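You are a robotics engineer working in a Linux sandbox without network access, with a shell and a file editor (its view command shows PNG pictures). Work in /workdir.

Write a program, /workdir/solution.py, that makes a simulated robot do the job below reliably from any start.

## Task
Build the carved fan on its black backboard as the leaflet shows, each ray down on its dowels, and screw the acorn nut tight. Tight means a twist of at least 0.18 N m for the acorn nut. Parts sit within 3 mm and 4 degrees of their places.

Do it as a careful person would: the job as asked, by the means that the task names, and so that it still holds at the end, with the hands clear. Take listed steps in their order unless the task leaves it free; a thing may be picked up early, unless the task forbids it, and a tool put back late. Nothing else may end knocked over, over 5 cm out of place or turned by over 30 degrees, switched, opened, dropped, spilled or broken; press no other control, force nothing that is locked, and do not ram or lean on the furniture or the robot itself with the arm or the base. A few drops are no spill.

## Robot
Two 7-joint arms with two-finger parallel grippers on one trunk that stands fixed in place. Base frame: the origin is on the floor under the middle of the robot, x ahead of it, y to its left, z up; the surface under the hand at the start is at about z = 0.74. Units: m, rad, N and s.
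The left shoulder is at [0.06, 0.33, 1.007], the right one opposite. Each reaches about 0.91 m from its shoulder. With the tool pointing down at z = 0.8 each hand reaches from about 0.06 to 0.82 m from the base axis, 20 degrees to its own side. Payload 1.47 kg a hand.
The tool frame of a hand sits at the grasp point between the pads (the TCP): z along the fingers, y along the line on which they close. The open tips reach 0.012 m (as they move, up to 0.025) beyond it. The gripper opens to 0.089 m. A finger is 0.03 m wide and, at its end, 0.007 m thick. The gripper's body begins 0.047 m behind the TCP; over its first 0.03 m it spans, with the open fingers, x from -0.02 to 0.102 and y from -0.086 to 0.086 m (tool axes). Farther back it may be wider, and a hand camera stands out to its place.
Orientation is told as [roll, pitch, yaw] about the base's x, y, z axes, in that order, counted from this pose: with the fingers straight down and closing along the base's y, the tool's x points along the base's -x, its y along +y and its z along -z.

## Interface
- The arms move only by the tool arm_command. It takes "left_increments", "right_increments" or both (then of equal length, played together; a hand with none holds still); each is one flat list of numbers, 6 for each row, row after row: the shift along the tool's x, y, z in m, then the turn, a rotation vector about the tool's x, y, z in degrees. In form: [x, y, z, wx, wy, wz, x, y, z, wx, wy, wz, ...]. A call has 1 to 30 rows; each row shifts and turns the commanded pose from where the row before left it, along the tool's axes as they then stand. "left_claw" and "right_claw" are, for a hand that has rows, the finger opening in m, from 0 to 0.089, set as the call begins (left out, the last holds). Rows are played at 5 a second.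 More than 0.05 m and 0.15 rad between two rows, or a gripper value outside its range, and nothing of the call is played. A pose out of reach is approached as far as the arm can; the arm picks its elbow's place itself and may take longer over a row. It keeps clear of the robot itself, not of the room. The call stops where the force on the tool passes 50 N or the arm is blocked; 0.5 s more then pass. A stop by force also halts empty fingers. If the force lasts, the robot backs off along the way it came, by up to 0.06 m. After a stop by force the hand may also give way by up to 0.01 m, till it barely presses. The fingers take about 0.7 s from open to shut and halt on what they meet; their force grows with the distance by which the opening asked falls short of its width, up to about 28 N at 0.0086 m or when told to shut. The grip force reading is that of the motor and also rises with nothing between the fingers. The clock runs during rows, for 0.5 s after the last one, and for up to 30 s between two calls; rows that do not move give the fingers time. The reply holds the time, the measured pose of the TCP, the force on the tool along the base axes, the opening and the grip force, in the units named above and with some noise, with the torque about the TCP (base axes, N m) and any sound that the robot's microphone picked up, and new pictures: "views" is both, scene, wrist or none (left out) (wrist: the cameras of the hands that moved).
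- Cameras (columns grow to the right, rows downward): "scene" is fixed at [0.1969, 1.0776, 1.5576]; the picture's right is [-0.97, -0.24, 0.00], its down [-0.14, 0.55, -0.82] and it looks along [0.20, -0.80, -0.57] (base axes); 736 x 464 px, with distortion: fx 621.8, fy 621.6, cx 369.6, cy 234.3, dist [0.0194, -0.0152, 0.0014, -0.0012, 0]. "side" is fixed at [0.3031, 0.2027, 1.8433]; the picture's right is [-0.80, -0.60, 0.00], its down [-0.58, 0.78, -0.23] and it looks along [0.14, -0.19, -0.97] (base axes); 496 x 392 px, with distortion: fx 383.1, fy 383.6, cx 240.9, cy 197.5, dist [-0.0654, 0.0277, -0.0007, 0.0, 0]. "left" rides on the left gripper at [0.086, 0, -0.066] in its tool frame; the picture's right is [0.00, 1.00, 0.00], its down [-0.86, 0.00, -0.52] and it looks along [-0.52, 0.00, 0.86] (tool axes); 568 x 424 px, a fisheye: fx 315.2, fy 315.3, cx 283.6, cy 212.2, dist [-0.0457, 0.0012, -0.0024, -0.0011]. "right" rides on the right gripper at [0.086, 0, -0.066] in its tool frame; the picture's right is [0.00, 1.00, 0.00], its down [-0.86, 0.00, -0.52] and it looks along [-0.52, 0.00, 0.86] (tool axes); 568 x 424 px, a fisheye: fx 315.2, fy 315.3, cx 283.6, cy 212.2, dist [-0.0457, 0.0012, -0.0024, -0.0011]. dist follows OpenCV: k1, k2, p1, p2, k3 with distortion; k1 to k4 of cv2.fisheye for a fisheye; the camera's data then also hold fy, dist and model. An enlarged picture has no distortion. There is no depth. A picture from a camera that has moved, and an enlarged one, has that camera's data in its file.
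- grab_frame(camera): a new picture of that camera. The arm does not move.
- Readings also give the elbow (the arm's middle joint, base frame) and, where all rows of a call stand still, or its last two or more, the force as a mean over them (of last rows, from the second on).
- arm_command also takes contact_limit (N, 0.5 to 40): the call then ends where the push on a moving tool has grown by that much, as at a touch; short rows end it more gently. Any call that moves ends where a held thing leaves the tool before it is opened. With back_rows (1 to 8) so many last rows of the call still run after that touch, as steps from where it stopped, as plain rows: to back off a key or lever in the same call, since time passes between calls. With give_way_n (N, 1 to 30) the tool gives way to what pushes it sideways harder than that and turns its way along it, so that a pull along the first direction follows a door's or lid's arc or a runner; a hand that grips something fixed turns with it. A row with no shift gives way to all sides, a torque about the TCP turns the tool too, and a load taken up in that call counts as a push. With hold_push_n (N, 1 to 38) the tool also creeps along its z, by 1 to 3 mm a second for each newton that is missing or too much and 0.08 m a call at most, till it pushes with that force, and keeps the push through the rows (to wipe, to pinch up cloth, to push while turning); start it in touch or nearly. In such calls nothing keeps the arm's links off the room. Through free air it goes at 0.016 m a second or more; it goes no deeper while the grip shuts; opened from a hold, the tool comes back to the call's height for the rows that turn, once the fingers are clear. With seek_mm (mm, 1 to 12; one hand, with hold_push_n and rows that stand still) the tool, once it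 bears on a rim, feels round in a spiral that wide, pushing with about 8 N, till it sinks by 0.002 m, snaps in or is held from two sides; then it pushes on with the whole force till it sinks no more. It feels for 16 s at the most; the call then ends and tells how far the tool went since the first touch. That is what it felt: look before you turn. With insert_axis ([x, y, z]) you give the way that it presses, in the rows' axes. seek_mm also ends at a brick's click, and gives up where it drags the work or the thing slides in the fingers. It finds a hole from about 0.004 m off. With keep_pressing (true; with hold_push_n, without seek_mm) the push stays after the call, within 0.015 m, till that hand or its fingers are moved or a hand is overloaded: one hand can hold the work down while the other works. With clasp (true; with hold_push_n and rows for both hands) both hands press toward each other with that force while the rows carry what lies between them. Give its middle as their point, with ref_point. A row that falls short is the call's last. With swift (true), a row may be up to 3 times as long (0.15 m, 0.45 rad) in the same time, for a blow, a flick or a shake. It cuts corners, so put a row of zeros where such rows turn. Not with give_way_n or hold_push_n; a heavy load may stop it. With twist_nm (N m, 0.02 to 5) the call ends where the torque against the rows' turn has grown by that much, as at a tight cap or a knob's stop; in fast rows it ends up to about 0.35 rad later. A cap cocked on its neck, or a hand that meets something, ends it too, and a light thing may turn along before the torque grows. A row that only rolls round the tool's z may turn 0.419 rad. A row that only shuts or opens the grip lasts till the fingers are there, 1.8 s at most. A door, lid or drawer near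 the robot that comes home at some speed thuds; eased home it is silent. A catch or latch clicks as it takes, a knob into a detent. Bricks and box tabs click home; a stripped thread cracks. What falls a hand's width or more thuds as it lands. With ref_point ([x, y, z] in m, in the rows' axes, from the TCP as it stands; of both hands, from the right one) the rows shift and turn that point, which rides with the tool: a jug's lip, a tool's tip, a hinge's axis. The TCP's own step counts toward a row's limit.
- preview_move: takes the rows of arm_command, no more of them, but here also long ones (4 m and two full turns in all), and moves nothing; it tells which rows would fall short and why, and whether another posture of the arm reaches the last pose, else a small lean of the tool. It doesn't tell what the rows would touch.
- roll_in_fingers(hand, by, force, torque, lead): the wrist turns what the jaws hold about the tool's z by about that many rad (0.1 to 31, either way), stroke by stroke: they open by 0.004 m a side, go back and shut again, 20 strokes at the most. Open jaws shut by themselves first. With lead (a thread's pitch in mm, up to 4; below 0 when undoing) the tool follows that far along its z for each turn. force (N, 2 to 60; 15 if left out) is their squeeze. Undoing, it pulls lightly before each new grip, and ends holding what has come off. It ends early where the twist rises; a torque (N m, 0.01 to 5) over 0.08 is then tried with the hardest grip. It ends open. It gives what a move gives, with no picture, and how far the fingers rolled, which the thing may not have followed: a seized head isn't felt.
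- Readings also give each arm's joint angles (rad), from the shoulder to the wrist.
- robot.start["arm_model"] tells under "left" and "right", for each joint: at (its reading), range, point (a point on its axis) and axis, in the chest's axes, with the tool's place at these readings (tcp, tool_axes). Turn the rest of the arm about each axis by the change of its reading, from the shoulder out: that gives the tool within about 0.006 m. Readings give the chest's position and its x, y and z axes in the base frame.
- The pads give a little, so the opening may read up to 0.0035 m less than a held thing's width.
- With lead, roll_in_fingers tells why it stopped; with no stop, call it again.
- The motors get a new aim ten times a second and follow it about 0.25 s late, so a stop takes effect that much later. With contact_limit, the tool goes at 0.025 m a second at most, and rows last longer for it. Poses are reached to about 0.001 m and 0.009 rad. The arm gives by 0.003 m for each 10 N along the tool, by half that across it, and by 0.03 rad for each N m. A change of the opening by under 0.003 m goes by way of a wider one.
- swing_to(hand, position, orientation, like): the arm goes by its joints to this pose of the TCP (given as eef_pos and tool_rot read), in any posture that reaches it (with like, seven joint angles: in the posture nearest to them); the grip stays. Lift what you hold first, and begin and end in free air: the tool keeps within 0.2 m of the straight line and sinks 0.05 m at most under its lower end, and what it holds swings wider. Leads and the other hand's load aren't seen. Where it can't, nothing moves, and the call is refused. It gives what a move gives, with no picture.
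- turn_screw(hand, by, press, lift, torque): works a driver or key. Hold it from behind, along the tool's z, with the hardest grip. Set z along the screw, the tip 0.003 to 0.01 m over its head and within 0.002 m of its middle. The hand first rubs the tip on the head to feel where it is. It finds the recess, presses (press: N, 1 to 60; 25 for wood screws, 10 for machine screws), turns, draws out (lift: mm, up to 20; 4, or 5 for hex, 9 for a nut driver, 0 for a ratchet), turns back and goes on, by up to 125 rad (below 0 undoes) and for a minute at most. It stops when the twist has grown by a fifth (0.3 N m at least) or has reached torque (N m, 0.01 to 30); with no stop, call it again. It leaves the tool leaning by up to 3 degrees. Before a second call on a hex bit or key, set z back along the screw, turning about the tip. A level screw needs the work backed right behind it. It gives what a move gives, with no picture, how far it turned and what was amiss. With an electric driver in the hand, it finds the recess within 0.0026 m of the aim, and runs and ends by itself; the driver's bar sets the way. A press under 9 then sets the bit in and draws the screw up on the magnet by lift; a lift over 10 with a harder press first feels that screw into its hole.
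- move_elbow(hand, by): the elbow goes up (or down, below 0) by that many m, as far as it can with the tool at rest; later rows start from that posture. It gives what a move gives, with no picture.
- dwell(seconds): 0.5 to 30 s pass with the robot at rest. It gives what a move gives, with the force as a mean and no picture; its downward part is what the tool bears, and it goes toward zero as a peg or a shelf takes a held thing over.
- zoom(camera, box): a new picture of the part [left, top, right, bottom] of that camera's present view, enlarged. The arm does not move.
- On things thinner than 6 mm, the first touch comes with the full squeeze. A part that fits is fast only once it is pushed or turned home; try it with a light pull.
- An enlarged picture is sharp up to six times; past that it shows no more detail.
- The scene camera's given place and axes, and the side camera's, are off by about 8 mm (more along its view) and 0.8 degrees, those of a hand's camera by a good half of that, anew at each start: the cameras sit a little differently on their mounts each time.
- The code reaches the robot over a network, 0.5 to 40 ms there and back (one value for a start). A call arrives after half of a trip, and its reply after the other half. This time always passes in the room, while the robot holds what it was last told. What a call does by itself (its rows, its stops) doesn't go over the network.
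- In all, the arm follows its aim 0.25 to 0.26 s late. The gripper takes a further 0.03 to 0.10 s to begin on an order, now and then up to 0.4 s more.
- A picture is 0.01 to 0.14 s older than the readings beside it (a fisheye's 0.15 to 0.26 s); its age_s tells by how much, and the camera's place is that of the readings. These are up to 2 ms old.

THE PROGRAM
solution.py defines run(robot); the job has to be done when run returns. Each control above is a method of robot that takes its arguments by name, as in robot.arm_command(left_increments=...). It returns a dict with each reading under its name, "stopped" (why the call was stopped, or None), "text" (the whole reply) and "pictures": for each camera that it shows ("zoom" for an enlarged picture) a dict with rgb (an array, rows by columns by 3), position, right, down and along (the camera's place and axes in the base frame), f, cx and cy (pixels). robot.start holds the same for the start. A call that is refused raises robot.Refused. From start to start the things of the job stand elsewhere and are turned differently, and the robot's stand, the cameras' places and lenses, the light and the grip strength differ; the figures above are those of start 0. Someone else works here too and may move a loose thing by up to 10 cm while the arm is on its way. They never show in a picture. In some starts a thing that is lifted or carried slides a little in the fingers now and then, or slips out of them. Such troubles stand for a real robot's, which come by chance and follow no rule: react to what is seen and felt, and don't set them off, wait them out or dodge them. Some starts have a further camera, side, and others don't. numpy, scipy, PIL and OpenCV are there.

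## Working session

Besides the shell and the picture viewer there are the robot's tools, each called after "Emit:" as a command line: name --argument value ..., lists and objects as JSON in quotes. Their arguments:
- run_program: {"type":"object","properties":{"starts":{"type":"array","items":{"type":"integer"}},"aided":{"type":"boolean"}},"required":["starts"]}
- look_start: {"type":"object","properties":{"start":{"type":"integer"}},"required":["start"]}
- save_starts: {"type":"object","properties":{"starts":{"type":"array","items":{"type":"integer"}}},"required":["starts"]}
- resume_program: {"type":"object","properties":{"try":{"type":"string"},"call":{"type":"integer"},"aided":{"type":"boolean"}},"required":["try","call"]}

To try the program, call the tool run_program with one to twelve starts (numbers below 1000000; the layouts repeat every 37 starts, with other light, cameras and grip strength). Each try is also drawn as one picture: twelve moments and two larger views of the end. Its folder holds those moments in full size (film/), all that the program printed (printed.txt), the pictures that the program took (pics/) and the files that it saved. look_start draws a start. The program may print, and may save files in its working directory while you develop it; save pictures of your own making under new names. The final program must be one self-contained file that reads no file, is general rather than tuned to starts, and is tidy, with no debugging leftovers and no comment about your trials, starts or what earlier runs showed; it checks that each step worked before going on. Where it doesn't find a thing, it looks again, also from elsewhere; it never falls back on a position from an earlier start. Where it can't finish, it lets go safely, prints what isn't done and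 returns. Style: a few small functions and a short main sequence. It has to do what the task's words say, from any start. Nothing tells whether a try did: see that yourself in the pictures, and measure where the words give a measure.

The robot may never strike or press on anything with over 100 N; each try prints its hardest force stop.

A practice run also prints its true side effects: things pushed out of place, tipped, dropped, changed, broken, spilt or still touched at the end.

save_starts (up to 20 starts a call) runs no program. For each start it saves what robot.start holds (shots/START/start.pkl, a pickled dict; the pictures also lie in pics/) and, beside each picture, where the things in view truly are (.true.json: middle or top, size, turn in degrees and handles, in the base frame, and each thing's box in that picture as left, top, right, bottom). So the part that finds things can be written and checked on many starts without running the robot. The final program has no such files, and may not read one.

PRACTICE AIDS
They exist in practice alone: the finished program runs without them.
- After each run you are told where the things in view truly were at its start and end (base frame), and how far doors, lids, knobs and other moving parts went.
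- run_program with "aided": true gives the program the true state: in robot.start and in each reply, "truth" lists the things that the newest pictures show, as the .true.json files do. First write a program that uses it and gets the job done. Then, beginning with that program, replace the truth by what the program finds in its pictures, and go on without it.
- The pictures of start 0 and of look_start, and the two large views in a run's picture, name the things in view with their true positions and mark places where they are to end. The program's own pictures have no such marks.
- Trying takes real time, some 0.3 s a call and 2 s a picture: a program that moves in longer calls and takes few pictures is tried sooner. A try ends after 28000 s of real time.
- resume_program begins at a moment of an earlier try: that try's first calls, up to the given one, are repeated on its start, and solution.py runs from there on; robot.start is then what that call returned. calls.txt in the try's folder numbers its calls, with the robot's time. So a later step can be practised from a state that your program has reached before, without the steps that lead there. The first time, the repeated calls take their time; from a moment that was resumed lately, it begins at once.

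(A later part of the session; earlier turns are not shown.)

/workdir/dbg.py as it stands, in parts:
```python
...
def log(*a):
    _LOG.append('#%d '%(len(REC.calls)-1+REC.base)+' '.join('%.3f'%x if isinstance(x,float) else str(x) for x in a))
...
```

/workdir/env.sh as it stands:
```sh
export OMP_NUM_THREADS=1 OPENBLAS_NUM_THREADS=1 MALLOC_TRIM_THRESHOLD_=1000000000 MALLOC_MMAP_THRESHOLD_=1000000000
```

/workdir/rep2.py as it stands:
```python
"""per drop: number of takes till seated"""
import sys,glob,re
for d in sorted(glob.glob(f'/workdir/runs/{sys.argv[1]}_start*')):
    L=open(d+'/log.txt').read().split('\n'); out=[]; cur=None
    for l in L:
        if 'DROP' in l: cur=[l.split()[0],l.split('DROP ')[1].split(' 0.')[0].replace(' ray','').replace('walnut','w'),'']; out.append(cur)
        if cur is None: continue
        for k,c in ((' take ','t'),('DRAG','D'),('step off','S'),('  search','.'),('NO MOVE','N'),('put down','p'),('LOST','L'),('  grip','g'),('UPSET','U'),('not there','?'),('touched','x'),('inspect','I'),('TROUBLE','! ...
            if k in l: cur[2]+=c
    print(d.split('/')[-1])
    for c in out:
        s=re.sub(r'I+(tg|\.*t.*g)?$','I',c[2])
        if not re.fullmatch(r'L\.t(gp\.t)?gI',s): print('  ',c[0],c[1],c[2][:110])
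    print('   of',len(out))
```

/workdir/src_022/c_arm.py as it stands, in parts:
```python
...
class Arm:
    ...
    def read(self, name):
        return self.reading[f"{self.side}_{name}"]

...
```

Emit:
run_program --starts '[3,6,11,12,14]'

```text
start 3: the program ran to its end; ended at 2213 s after 758 calls; force stops 0; side effects: none; picture: runs/022_start3/film.png
truly, at the start (base frame, m): half-round backboard middle [0.709, 0.13, 0.774], turned -90.0 degrees; shortest walnut ray middle [0.733, 0.327, 0.756], turned 0.0 degrees; short walnut ray middle [0.798, 0.492, 0.756], turned -49.0 degrees; long walnut ray middle [0.587, 0.388, 0.756], turned 0.0 degrees; longest walnut ray middle [0.594, 0.51, 0.756], turned 0.0 degrees; long walnut ray middle [0.587, 0.449, 0.756], turned 0.0 degrees; short walnut ray middle [0.58, 0.327, 0.756], turned 0.0 degrees; shortest walnut ray middle [0.733, 0.388, 0.756], turned 0.0 degrees; short lime ray middle [0.704, -0.129, 0.756], turned 0.0 degrees; middle cherry ray middle [0.529, 0.042, 0.747], turned -60.0 degrees; long lime ray middle [0.611, -0.295, 0.753], turned 161.0 degrees; long lime ray middle [0.578, -0.191, 0.756], turned 0.0 degrees; middle cherry ray middle [0.532, -0.104, 0.756], turned 28.0 degrees; short lime ray middle [0.704, -0.067, 0.756], turned 0.0 degrees; half-round hub middle [0.748, -0.222, 0.755], turned -90.0 degrees; acorn nut middle [0.832, -0.212, 0.756], turned -123.0 degrees
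truly, at the end (base frame, m): half-round backboard middle [0.709, 0.132, 0.774], turned -90.0 degrees; shortest walnut ray middle [0.637, 0.223, 0.767], turned 78.0 degrees; short walnut ray middle [0.679, 0.053, 0.767], turned -51.0 degrees; long walnut ray middle [0.713, 0.085, 0.767], turned -26.0 degrees; longest walnut ray middle [0.731, 0.132, 0.767], turned 0.0 degrees; long walnut ray middle [0.713, 0.178, 0.767], turned 26.0 degrees; short walnut ray middle [0.679, 0.211, 0.767], turned 52.0 degrees; shortest walnut ray middle [0.636, 0.041, 0.767], turned -79.0 degrees; short lime ray middle [0.654, 0.21, 0.781], turned 65.0 degrees; middle cherry ray middle [0.69, 0.19, 0.781], turned 39.0 degrees; long lime ray middle [0.715, 0.154, 0.781], turned 13.0 degrees; long lime ray middle [0.714, 0.11, 0.781], turned -12.0 degrees; middle cherry ray middle [0.689, 0.073, 0.781], turned -39.0 degrees; short lime ray middle [0.653, 0.054, 0.781], turned -66.0 degrees; half-round hub middle [0.639, 0.132, 0.795], turned -90.0 degrees; acorn nut middle [0.637, 0.132, 0.823], turned 173.0 degrees
real 3470 cpu 853

start 6: the program ran to its end; ended at 2756 s after 693 calls; force stops 0; side effects: over ray on the floor; picture: runs/022_start6/film.png
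truly, at the start (base frame, m): half-round backboard middle [0.709, 0.13, 0.774], turned -90.0 degrees; shortest walnut ray middle [0.733, 0.327, 0.756], turned 0.0 degrees; short walnut ray middle [0.74, 0.449, 0.756], turned 0.0 degrees; long walnut ray middle [0.587, 0.388, 0.756], turned 0.0 degrees; longest walnut ray middle [0.594, 0.51, 0.756], turned 0.0 degrees; long walnut ray middle [0.587, 0.449, 0.756], turned 0.0 degrees; short walnut ray middle [0.58, 0.327, 0.756], turned 0.0 degrees; shortest walnut ray middle [0.733, 0.388, 0.756], turned 0.0 degrees; short lime ray middle [0.558, -0.363, 0.747], turned 8.0 degrees; middle cherry ray middle [0.525, 0.079, 0.747], turned -108.0 degrees; long lime ray middle [0.578, -0.253, 0.756], turned 0.0 degrees; long lime ray middle [0.564, -0.141, 0.756], turned -175.0 degrees; middle cherry ray middle [0.843, -0.178, 0.747], turned 139.0 degrees; short lime ray middle [0.704, -0.067, 0.756], turned 0.0 degrees; half-round hub middle [0.748, -0.222, 0.755], turned -90.0 degrees; acorn nut middle [0.682, -0.222, 0.765], turned -90.0 degrees
truly, at the end (base frame, m): half-round backboard middle [0.713, 0.128, 0.774], turned -92.0 degrees; shortest walnut ray middle [0.639, 0.039, 0.767], turned -80.0 degrees; short walnut ray middle [0.682, 0.05, 0.767], turned -54.0 degrees; long walnut ray middle [0.717, 0.081, 0.767], turned -27.0 degrees; longest walnut ray middle [0.736, 0.127, 0.767], turned -2.0 degrees; long walnut ray middle [0.72, 0.174, 0.767], turned 24.0 degrees; short walnut ray middle [0.686, 0.207, 0.767], turned 50.0 degrees; shortest walnut ray middle [0.644, 0.22, 0.767], turned 76.0 degrees; short lime ray middle [0.656, 0.052, 0.781], turned -66.0 degrees; middle cherry ray middle [0.696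, 0.186, 0.781], turned 37.0 degrees; long lime ray middle [0.578, -0.253, 0.756], turned 0.0 degrees; long lime ray middle [0.564, -0.141, 0.756], turned -175.0 degrees; middle cherry ray middle [0.292, 0.048, 0.007], turned 179.0 degrees; short lime ray middle [0.66, 0.207, 0.781], turned 63.0 degrees; half-round hub middle [0.748, -0.222, 0.755], turned -90.0 degrees; acorn nut middle [0.682, -0.222, 0.765], turned -90.0 degrees
a middle cherry ray was not found
real 4386 cpu 1508

start 11: the program ran to its end; ended at 1795 s after 494 calls; force stops 0; side effects: over ray on the floor; picture: runs/022_start11/film.png
truly, at the start (base frame, m): half-round backboard middle [0.609, 0.03, 0.774], turned -90.0 degrees; shortest walnut ray middle [0.633, 0.227, 0.756], turned 0.0 degrees; short walnut ray middle [0.737, 0.334, 0.751], turned 96.0 degrees; long walnut ray middle [0.487, 0.288, 0.756], turned 0.0 degrees; longest walnut ray middle [0.538, 0.409, 0.756], turned -6.0 degrees; long walnut ray middle [0.453, 0.354, 0.756], turned -3.0 degrees; short walnut ray middle [0.43, 0.152, 0.752], turned 106.0 degrees; shortest walnut ray middle [0.634, 0.317, 0.756], turned -57.0 degrees; short lime ray middle [0.604, -0.232, 0.756], turned 1.0 degrees; middle cherry ray middle [0.47, -0.172, 0.756], turned 1.0 degrees; long lime ray middle [0.4, -0.363, 0.752], turned 94.0 degrees; long lime ray middle [0.475, -0.254, 0.756], turned 164.0 degrees; middle cherry ray middle [0.428, 0.004, 0.747], turned -127.0 degrees; short lime ray middle [0.603, -0.17, 0.756], turned 1.0 degrees; half-round hub middle [0.611, -0.375, 0.755], turned -111.0 degrees; acorn nut middle [0.736, -0.302, 0.756], turned -126.0 degrees
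truly, at the end (base frame, m): half-round backboard middle [0.609, 0.03, 0.774], turned -90.0 degrees; shortest walnut ray middle [0.537, 0.121, 0.767], turned 78.0 degrees; short walnut ray middle [0.58, 0.109, 0.767], turned 52.0 degrees; long walnut ray middle [0.615, -0.017, 0.767], turned -26.0 degrees; longest walnut ray middle [0.632, 0.03, 0.767], turned 0.0 degrees; long walnut ray middle [0.615, 0.077, 0.767], turned 26.0 degrees; short walnut ray middle [0.58, -0.049, 0.767], turned -52.0 degrees; shortest walnut ray middle [0.538, -0.061, 0.767], turned -79.0 degrees; short lime ray middle [0.554, -0.048, 0.781], turned -65.0 degrees; middle cherry ray middle [0.47, -0.172, 0.756], turned 1.0 degrees; long lime ray middle [0.399, -0.363, 0.752], turned 94.0 degrees; long lime ray middle [0.475, -0.254, 0.756], turned 164.0 degrees; middle cherry ray middle [0.347, -0.182, 0.014], turned 40.0 degrees; short lime ray middle [0.555, 0.108, 0.781], turned 65.0 degrees; half-round hub middle [0.611, -0.375, 0.755], turned -111.0 degrees; acorn nut middle [0.736, -0.302, 0.756], turned -126.0 degrees
a middle cherry ray was not found
real 3056 cpu 977

start 12: the program ran to its end; ended at 1885 s after 664 calls; force stops 0; side effects: none; picture: runs/022_start12/film.png
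truly, at the start (base frame, m): half-round backboard middle [0.71, -0.07, 0.774], turned -90.0 degrees; shortest walnut ray middle [0.79, 0.176, 0.756], turned 9.0 degrees; short walnut ray middle [0.752, 0.274, 0.756], turned -175.0 degrees; long walnut ray middle [0.587, 0.188, 0.756], turned 0.0 degrees; longest walnut ray middle [0.594, 0.31, 0.756], turned 0.0 degrees; long walnut ray middle [0.587, 0.249, 0.756], turned 0.0 degrees; short walnut ray middle [0.58, 0.127, 0.756], turned 0.0 degrees; shortest walnut ray middle [0.533, -0.078, 0.747], turned 127.0 degrees; short lime ray middle [0.828, -0.3, 0.752], turned -14.0 degrees; middle cherry ray middle [0.529, -0.206, 0.753], turned -86.0 degrees; long lime ray middle [0.586, -0.422, 0.756], turned 165.0 degrees; long lime ray middle [0.65, -0.572, 0.747], turned 179.0 degrees; middle cherry ray middle [0.571, -0.329, 0.756], turned 0.0 degrees; short lime ray middle [0.704, -0.267, 0.756], turned 0.0 degrees; half-round hub middle [0.743, -0.489, 0.753], turned -171.0 degrees; acorn nut middle [0.826, -0.396, 0.756], turned -93.0 degrees
truly, at the end (base frame, m): half-round backboard middle [0.709, -0.07, 0.774], turned -90.0 degrees; shortest walnut ray middle [0.637, 0.021, 0.767], turned 78.0 degrees; short walnut ray middle [0.679, 0.01, 0.767], turned 52.0 degrees; long walnut ray middle [0.713, -0.023, 0.767], turned 26.0 degrees; longest walnut ray middle [0.732, -0.07, 0.767], turned 0.0 degrees; long walnut ray middle [0.713, -0.117, 0.767], turned -26.0 degrees; short walnut ray middle [0.679, -0.149, 0.767], turned -51.0 degrees; shortest walnut ray middle [0.636, -0.161, 0.767], turned -78.0 degrees; short lime ray middle [0.654, 0.008, 0.781], turned 65.0 degrees; middle cherry ray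 middle [0.689, -0.129, 0.781], turned -39.0 degrees; long lime ray middle [0.715, -0.048, 0.781], turned 13.0 degrees; long lime ray middle [0.715, -0.092, 0.781], turned -13.0 degrees; middle cherry ray middle [0.69, -0.011, 0.781], turned 39.0 degrees; short lime ray middle [0.653, -0.147, 0.781], turned -65.0 degrees; half-round hub middle [0.64, -0.069, 0.795], turned -90.0 degrees; acorn nut middle [0.637, -0.07, 0.823], turned -115.0 degrees
real 2977 cpu 710

start 14: the program ran to its end; ended at 2372 s after 488 calls; force stops 0; side effects: none; picture: runs/022_start14/film.png
truly, at the start (base frame, m): half-round backboard middle [0.709, 0.08, 0.774], turned -90.0 degrees; shortest walnut ray middle [0.733, 0.277, 0.756], turned 0.0 degrees; short walnut ray middle [0.847, 0.421, 0.753], turned 177.0 degrees; long walnut ray middle [0.578, 0.325, 0.756], turned 179.0 degrees; longest walnut ray middle [0.594, 0.46, 0.756], turned 0.0 degrees; long walnut ray middle [0.587, 0.399, 0.756], turned 0.0 degrees; short walnut ray middle [0.58, 0.277, 0.756], turned 0.0 degrees; shortest walnut ray middle [0.75, 0.333, 0.756], turned -3.0 degrees; short lime ray middle [0.835, -0.165, 0.747], turned -51.0 degrees; middle cherry ray middle [0.571, -0.117, 0.756], turned 0.0 degrees; long lime ray middle [0.617, -0.35, 0.754], turned -77.0 degrees; long lime ray middle [0.578, -0.241, 0.756], turned 0.0 degrees; middle cherry ray middle [0.512, -0.35, 0.754], turned -108.0 degrees; short lime ray middle [0.704, -0.117, 0.756], turned 0.0 degrees; half-round hub middle [0.714, -0.225, 0.755], turned 166.0 degrees; acorn nut middle [0.538, -0.167, 0.765], turned 24.0 degrees
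truly, at the end (base frame, m): half-round backboard middle [0.754, 0.074, 0.774], turned -93.0 degrees; shortest walnut ray middle [0.688, 0.168, 0.767], turned 75.0 degrees; short walnut ray middle [0.729, 0.153, 0.767], turned 49.0 degrees; long walnut ray middle [0.755, 0.026, 0.767], turned -29.0 degrees; longest walnut ray middle [0.776, 0.072, 0.767], turned -4.0 degrees; long walnut ray middle [0.761, 0.12, 0.767], turned 23.0 degrees; short walnut ray middle [0.72, -0.003, 0.767], turned -56.0 degrees; shortest walnut ray middle [0.677, -0.013, 0.767], turned -81.0 degrees; short lime ray middle [0.835, -0.165, 0.747], turned -51.0 degrees; middle cherry ray middle [0.571, -0.117, 0.756], turned 0.0 degrees; long lime ray middle [0.617, -0.35, 0.754], turned -77.0 degrees; long lime ray middle [0.578, -0.241, 0.756], turned 0.0 degrees; middle cherry ray middle [0.512, -0.35, 0.754], turned -108.0 degrees; short lime ray middle [0.704, -0.117, 0.756], turned 0.0 degrees; half-round hub middle [0.714, -0.225, 0.755], turned 166.0 degrees; acorn nut middle [0.538, -0.167, 0.765], turned 24.0 degrees
the short lime ray could not be set in its place
real 4017 cpu 1536
```

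```bash
cd /workdir && . env.sh && python rep2.py 022; for s in 6 11 14; do echo == $s; tac runs/022_start$s/log.txt | sed '/DROP/q' | tac | grep -v "note board" | head -24 | cut -c1-160; done
```

```text
022_start11
   #79 shortest w L.tNUgUp.tgItg
   #152 short w L.txSxgItg
   #191 long w L.tNgItN.tND.tg
   #381 middle cherry L.............tNU?......t?...........................!!
   of 10
022_start12
   #85 shortest w L.tUgUp.tgItg
   #136 short w L.tNgItg
   #263 longest w L.tNgItg
   #326 short lime L.tgUp.tgUp.tgItg
   #474 long lime L.tNUgUp.tgp.tgItg
   #538 long lime L.tgUp.tgUp.tgItg
   #639 acorn nut L.tg
   of 15
022_start14
   #48 shortest w L.tNxD.txD.txSgFFItg
   #178 short w L............tUgUp.tgItNg
   #246 short w L.tNgUp.tgItg
   #365 longest w L.tgItN.tN.tN?.tN.tN.tN?.tN.tN.tN?..tN.tN.tN?..tN.tN..tN..tN.tN..........tN.tN..tN!!
   of 7
022_start3
   #145 short w L.tNgItg
   #179 long w L.txgItg
   #211 long w L.tNgUp.tgUp..tgItg
   #271 longest w L.tgUp.tgItg
   #344 short lime L.tUgU.tNUxSxgD.tN?.tUgUp.tgItg
   #431 middle cherry L.tNgUp.tgUp.tgItg
   #492 middle cherry L.tgUp.tgUp.tgItN.tND.tgp.tg
   #579 long lime L.tgUp.tgUp.tgItg
   #644 long lime L.tNUgUp.tgItg
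   #736 acorn nut L.tg
   of 15
022_start6
   #111 short w L.tgUp.tgItg
   #157 short w L..tUgUp.tgUp.tgItg
   #225 long w L.tgUp.tgUp.tgItg
   #284 long w L.tNU?.tU?...............tUgUp.tgItg
   #431 short lime L.tgUp.tgUp.tgItg
   #494 middle cherry L.tUgUp.tgItgp.tg
   #554 middle cherry L.....t?..t?...............tU?...........................!!
   of 11
== 6
#554 DROP middle cherry ray 0.539 [ -1.  -23.5  80.4]
#556  * SOUND heard thud, thud
#556   LOST [618.9 107.  839.2] 0.000
#560   search middle cherry ray [0.6 0.1 0.7] []
#562   search middle cherry ray [0.7 0.1 0.7] []
#564   search middle cherry ray [0.5 0.1 0.7] []
#567   search middle cherry ray [ 0.7 -0.1  0.7] []
#570   search middle cherry ray [0.8 0.2 0.7] [('[701.1 185.2 796.2]', '1.58')]
#570 take middle cherry ray -39 left [701.1 185.2 796.2] cost 0.4  
#572   not there None
#574   search middle cherry ray [0.6 0.1 0.7] []
#576   search middle cherry ray [0.7 0.1 0.7] [('[694.  180.4 794.3]', '1.64')]
#576 take middle cherry ray -39 left [694.  180.4 794.3] cost 2.1  
#578   not there None
#580   search middle cherry ray [0.6 0.1 0.7] []
#582   search middle cherry ray [0.7 0.1 0.7] []
#584   search middle cherry ray [0.5 0.1 0.7] []
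#587   search middle cherry ray [ 0.7 -0.1  0.7] []
#590   search middle cherry ray [0.8 0.2 0.7] []
#592   search middle cherry ray [0.6 0.3 0.7] []
#595   search middle cherry ray [ 0.5 -0.1  0.7] []
#598   search middle cherry ray [0.4 0.3 0.7] []
#601   search middle cherry ray [ 0.9 -0.1  0.7] []
#604   search middle cherry ray [0.6 0.1 0.7] []
== 11
#381 DROP middle cherry ray 0.362 [-47.8  24.   81.9]
#383  * SOUND heard thud, thud
#383   LOST [469.7  54.6 841.2] 0.000
#387   search middle cherry ray [0.5 0.1 0.7] [('[ 469.1 -172.   754.7]', '1.97')]
#389   search middle cherry ray [0.5 0.  0.7] [('[ 469.1 -172.   754.7]', '1.97')]
#391   search middle cherry ray [0.4 0.  0.7] [('[ 469.1 -172.   754.7]', '1.97')]
#393   search middle cherry ray [0.5 0.2 0.7] [('[ 469.1 -172.   754.7]', '1.97')]
#395   search middle cherry ray [0.4 0.2 0.7] [('[ 469.1 -172.   754.7]', '1.97')]
#398   search middle cherry ray [ 0.6 -0.2  0.7] [('[ 469.1 -172.   754.7]', '1.97')]
#401   search middle cherry ray [0.7 0.  0.7] [('[ 469.1 -172.   754.7]', '1.97')]
#404   search middle cherry ray [ 0.4 -0.2  0.7] [('[ 469.1 -172.   754.7]', '1.97')]
#407   search middle cherry ray [0.7 0.2 0.7] [('[ 469.1 -172.   754.7]', '1.97')]
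#409   search middle cherry ray [0.5 0.1 0.7] [('[ 471.  -172.8  752.5]', '2.00')]
#411   search middle cherry ray [0.5 0.  0.7] [('[ 471.  -172.8  752.5]', '2.00')]
#413   search middle cherry ray [0.4 0.  0.7] [('[ 471.  -172.8  752.5]', '2.00')]
#415   search middle cherry ray [0.5 0.2 0.7] [('[ 471.  -172.8  752.5]', '2.00'), ('[491.4  94.1 754.2]', '1.42')]
#415 take middle cherry ray 39 left [491.4  94.1 754.2] NO MOVE STAGE UPSET
#417   not there None
#419   search middle cherry ray [0.5 0.1 0.7] [('[ 471.  -172.8  752.5]', '2.00')]
#421   search middle cherry ray [0.5 0.  0.7] [('[ 471.  -172.8  752.5]', '2.00')]
#423   search middle cherry ray [0.4 0.  0.7] [('[ 471.  -172.8  752.5]', '2.00')]
#425   search middle cherry ray [0.5 0.2 0.7] [('[ 471.  -172.8  752.5]', '2.00')]
#427   search middle cherry ray [0.4 0.2 0.7] [('[ 471.  -172.8  752.5]', '2.00')]
#430   search middle cherry ray [ 0.6 -0.2  0.7] [('[ 471.  -172.8  752.5]', '2.00'), ('[ 423.9 -331.3  798.2]', '1.45')]
== 14
#365 DROP longest walnut ray 0.571 [ 24.4 163.5  75.2]
#367   LOST [697.3 240.4 834.4] 0.000
#371   search longest walnut ray [0.7 0.2 0.7] [('[705.3 272.2 755.2]', '1.81')]
#371 take longest walnut ray 0.000 left [705.3 272.2 755.2] cost 1.0  
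#373  * swing_to left None {'t': 1480.2}
#377   fit 0.90 0.98 [705.1 272.  755.3] tilt 1 views 2
#377   face [9.3 9.8] [13.3 10.8]
#379   down [-0.2  0.7  0.3] 
#380   grip 28.3 pitch 25  cost 0.9 open 40  
#382   sight part 1.00 0.83 [ 0.5  0.5 -0.   0.3 -0.1  0.4]
#382         board 0.85 153 [-0.7  0.1  0.7 -0.  -0.1  0. ]
#382    fouling -2.6 strain 0.01
#383    aim 0.84
#384   lowered [-0.2 -0.3 -0.3] [ 0.1  0.1 -0. ] [0.8, 1.0, 0.8] [-0.01, 0.1, 0.07]
#388   inspect 1.00 1.00 board 0.77 725 [0.5 0.2] [ 0.2  0.  -0.3 -0.1 -0.2  0. ]
#388 take short lime ray 65 left [ 836.1 -164.6  749.2] NO MOVE STAGE 
#389   fit 0.87 0.86 [ 834.9 -158.9  751.9] tilt 3 views 1
#389   face [6.] [12.4]
#391   search short lime ray [ 0.8 -0.2  0.7] [('[ 705.1 -118.6  753.5]', '1.88'), ('[ 839.1 -166.2  741.2]', '1.87')]
#391 take short lime ray 65 left [ 839.1 -166.2  741.2] NO MOVE STAGE 
#392   fit 0.85 1.00 [ 838.7 -166.6  739.3] tilt 8 views 1
#392   face [9.3] [3.9]
#394   search short lime ray [ 0.8 -0.2  0.7] [('[ 705.1 -118.6  753.5]', '1.88'), ('[ 835.  -164.1  749.1]', '1.67')]
#394 take short lime ray 65 left [ 835.  -164.1  749.1] NO MOVE STAGE 
```

```bash
cd /workdir && . env.sh && grep -h "calibrated\|survey" runs/02[012]_start14/log.txt | cut -c1-170; sed -n '/#48 DROP/,/inspect/p' runs/022_start14/log.txt | cut -c1-170; grep -h calibrated runs/0{18,19,20,21,22}_start*/log.txt | awk '{print $(NF-1), $NF}' | sort -n | head -8 | tr '\n' ';'
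```

```text
#11 calibrated left 5 [ 5.2  1.7  0.2  2.9  2.4 -8.5  9.6  7.7 -0.7 -0.2] 0.886 2648
#22 calibrated right 5 [-1.8  1.  -2.5  3.4 -1.3 -1.5  0.6  1.   0.1 -0.1] 0.915 2750
#11 calibrated left 5 [ 5.1  2.   0.1  3.5  2.6 -8.2  9.6  7.8 -0.5 -0.2] 0.901 2656
#22 calibrated right 5 [-1.9  1.  -2.9  2.9 -0.7 -2.5  0.6  0.7  0.3  0.8] 0.894 2641
#11 calibrated left 5 [ 5.1  1.7  0.5  3.7  2.8 -8.4  9.7  7.5 -1.  -0.1] 0.889 2624
#22 calibrated right 5 [-1.7  0.1 -1.6  3.3 -1.8  3.3  0.8  0.9 -0.7 -4.5] 0.408 1205
#48 DROP shortest walnut ray 0.607 [ 52.5 128.3  79.6]
#50   LOST [670.7 207.9 838.5] 0.000
#54   note board 0.08 54 [19.7  2.   0.1 -0.1  0.   1.2]
#54   search shortest walnut ray [0.7 0.2 0.7] [('[751.4 333.6 750.1]', '1.71'), ('[667.3 221.8 766.5]', '1.71')]
#54 take shortest walnut ray 78 left [667.3 221.8 766.5] NO MOVE STAGE 
#56   note board 0.07 15 [21.   8.4 -0.  -0.  -0.   0.9]
#58   fit 0.94 0.90 [666.7 221.5 765.7] tilt 3 views 2
#58   face [8.8 8. ] [12.  14.4]
#60   down [ 0.6  0.7 11.1] touched
#65   DRAG [20.  28.7  0. ] [19.7 29.5 -7.6] [-0.2, -0.4, -0.2]
#69   note board 0.07 29 [-1.6 -1.3  0.2  0.  -0.  -8.2]
#69   search shortest walnut ray [0.7 0.2 0.7] [('[672.6 252.3 753.5]', '1.80'), ('[751.4 333.6 750.1]', '1.71')]
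#69 take shortest walnut ray 78 left [672.6 252.3 753.5] cost 0.4  
#71   note board 0.08 19 [ 5.2 17.7  0.2  0.   0.   3.8]
#73   fit 0.95 0.96 [671.9 251.6 754.9] tilt 1 views 2
#73   face [8.5 8.5] [ 8. 16.]
#75   down [-0.1  0.   9.9] touched
#80   DRAG [-35.   -0.6   0. ] [-34.9  -1.5  -1.8] [1.6, -1.6, 3.8]
#84   note board 0.09 28 [20.8  7.6  0.1  0.   0.   2. ]
#84   search shortest walnut ray [0.7 0.3 0.7] [('[651.5 253.  756. ]', '1.72'), ('[751.4 333.6 750.1]', '1.71')]
#84 take shortest walnut ray 78 left [651.5 253.  756. ] cost 0.6  
#86   note board 0.03 4 [12.7  9.9  0.   0.   0.  -0.3]
#88   fit 0.90 0.96 [650.3 253.6 754.9] tilt 2 views 2
#88   face [8.7 9. ] [13.6 18.5]
#90   down [ 0.7 -0.   7.4] touched
#91   step off [ 0. -1.  0.] 0.069 [-0.7, -0.2, 3.4]
#93   down again [-0.1  0.5  0.1] 
#94   grip 28.4 pitch 30  cost 2.3 open 34  
#96   sight part 1.00 0.73 [-2.7  0.2 -1.8  0.6 -0.7 -3.4]
#96         board 0.00 0 [0. 0. 0. 0. 0. 0.]
#99   follow board 0.09 51 [20.9  2.8  0.3 -0.  -0.   1.7]
#99   follow board 0.97 563 [ 0.6  3.8 -0.9 -0.1 -0.1  1.5]
#101   sight part 1.00 1.00 [ 0.3 -0.1 -0.1  0.5  0.1  0.7]
#101         board 0.96 27 [ 0.3 -0.2  0.2  0.  -0.  -0.1]
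#101    fouling -3.9 strain 0.26
#102    aim 0.58
#103   lowered [ 0.2 -0.3  0.2] [-0.2 -0.1  0.2] [-0.4, 0.6, 4.1] [-0.02, -0.03, 0.0]
#107   inspect 0.98 1.00 board 0.98 208 [ 0.7 -0.2] [ 0.  -0.1  0.3 -0.1 -0.1  0.1]
0.408 1205;0.868 2630;0.869 2623;0.876 2627;0.878 2635;0.878 2652;0.881 2604;0.883 2634;
```

```bash
cd /workdir && . env.sh && cat > t_slip.py <<'E'
"""real slips (not the deliberate drops)"""
import glob,re,pickle
n=g=0
for d in sorted(glob.glob('runs/01[489]_start*')+glob.glob('runs/02?_start*')):
    try: L=open(d+'/log.txt').read().split('\n')
    except: continue
    g+=sum('  grip' in l for l in L)
    for i,l in enumerate(L):
        if 'LOST' in l and not any('DROP' in x for x in L[max(0,i-3):i]):
            n+=1; nx=[x for x in L[i:i+40] if '  fit' in x or ' face' in x][:2]
            print(d[5:],[x.split('take ')[1][:14] for x in L[:i] if ' take ' in x][-1],l[:45],'|',' '.join(x.split(None,1)[1][:60] for x in nx))
print(n,g)
E
python t_slip.py
```

```text
014_start24 longest walnut #148   LOST [452.4 433.6 839.5] 0.000 | fit 1.00 1.00 [444.3 453.2 755.3] tilt 1 fit 0.99 1.00 [ 554.9 -179.2  755.5] tilt 1
014_start24 long lime ray  #241   LOST [ 436.8 -261.8  841.3] 0.000 | fit 0.99 1.00 [ 430.6 -397.5  746.1] tilt 1 fit 0.99 1.00 [ 491.4 -155.9  755.5] tilt 2
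014_start9 long walnut ra #118   LOST [710.2 -15.4 832. ] 0.000 | fit 0.97 1.00 [489.1 149.8 746.4] tilt 1 fit 0.95 1.00 [489.1 149.7 746.1] tilt 0
014_start9 short lime ray #204   LOST [544.8 -83.1 838.9] 0.000 | fit 1.00 1.00 [ 696.4 -337.5  756.1] tilt 0 fit 0.99 1.00 [ 540.8 -120.9  746.8] tilt 0
014_start9 short lime ray #236   LOST [ 601.3 -137.5  840.2] 0.000 | fit 0.99 1.00 [ 545.8 -130.   746.5] tilt 1 fit 0.98 1.00 [ 562.9 -276.3  756.1] tilt 3
018_start10 long walnut ra #112   LOST [269.9 579.6 840.5] 0.000 | fit 1.00 1.00 [203.2 626.5 755.1] tilt 0 fit 0.98 1.00 [243.8 590.2 755.3] tilt 1
018_start35 longest walnut #176   LOST [525.2 373.2 837.1] 0.000 | fit 0.99 1.00 [491.7 460.3 755.3] tilt 1 fit 0.96 0.95 [487.3 465.2 754.4] tilt 1
018_start35 longest walnut #188   LOST [498.  441.8 841. ] 0.000 | fit 0.96 0.95 [487.3 465.2 754.4] tilt 1 fit 1.00 1.00 [434.  -32.2 746.6] tilt 2
019_start34 shortest walnu #77   LOST [491.3 178.1 776.4] 0.000 | fit 0.97 0.86 [475.9  44.9 761.9] tilt 15 fit 0.58 0.54 [491.4 180.7 755.4] tilt 8
019_start34 short walnut r #196   LOST [580.2  70.3 839.7] 0.000 | fit 0.96 1.00 [531.8  57.  785.4] tilt 23 fit 0.88 1.00 [487.3 299.1 755.8] tilt 3
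019_start34 long walnut ra #612   LOST [633.  234.5 840.7] 0.000 | 
020_start12 long walnut ra #263   LOST [672.7  35.4 837.8] 0.000 | fit 0.98 0.94 [640.  206.8 755.5] tilt 1 fit 0.98 1.00 [594.6 310.3 755.1] tilt 1
020_start12 middle cherry  #437   LOST [ 544.2 -178.6  838. ] 0.000 | fit 0.95 0.61 [ 541.1 -182.7  746.9] tilt 1 fit 0.98 1.00 [ 650.2 -572.1  746. ] tilt 1
020_start14 shortest walnu #92   LOST [679.1 128.6 806.1] 0.000 | fit 0.95 0.98 [678.1 127.8 770.6] tilt 25 fit 0.93 0.94 [693.2 132.6 770.2] tilt 26
14 630
```

```bash
cd /workdir && cat mk.sh && cat ed.py && wc -l src/*.py
```

```text
#!/bin/bash
# ./mk.sh [dbg [extra files]]
cd /workdir
if [ "$1" = dbg ]; then shift; cat src/*.py "$@" dbg.py > solution.py; else cat src/*.py | grep -v '#D$' > solution.py; fi
python -m py_compile solution.py && wc -l solution.py
def sub(f,a,b,n=1):
    s=open(f).read(); assert a in s,(f,a); open(f,'w').write(s.replace(a,b,n))
A,B,B2,C,D,Ee,F=['src/'+x+'.py' for x in 'a_geometry b_vision b_vision2 c_arm d_bench e_plan f_act'.split()]
  201 src/a_geometry.py
  285 src/b_vision.py
  171 src/b_vision2.py
  207 src/c_arm.py
  219 src/d_bench.py
  190 src/e_plan.py
  261 src/f_act.py
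 1534 total
```

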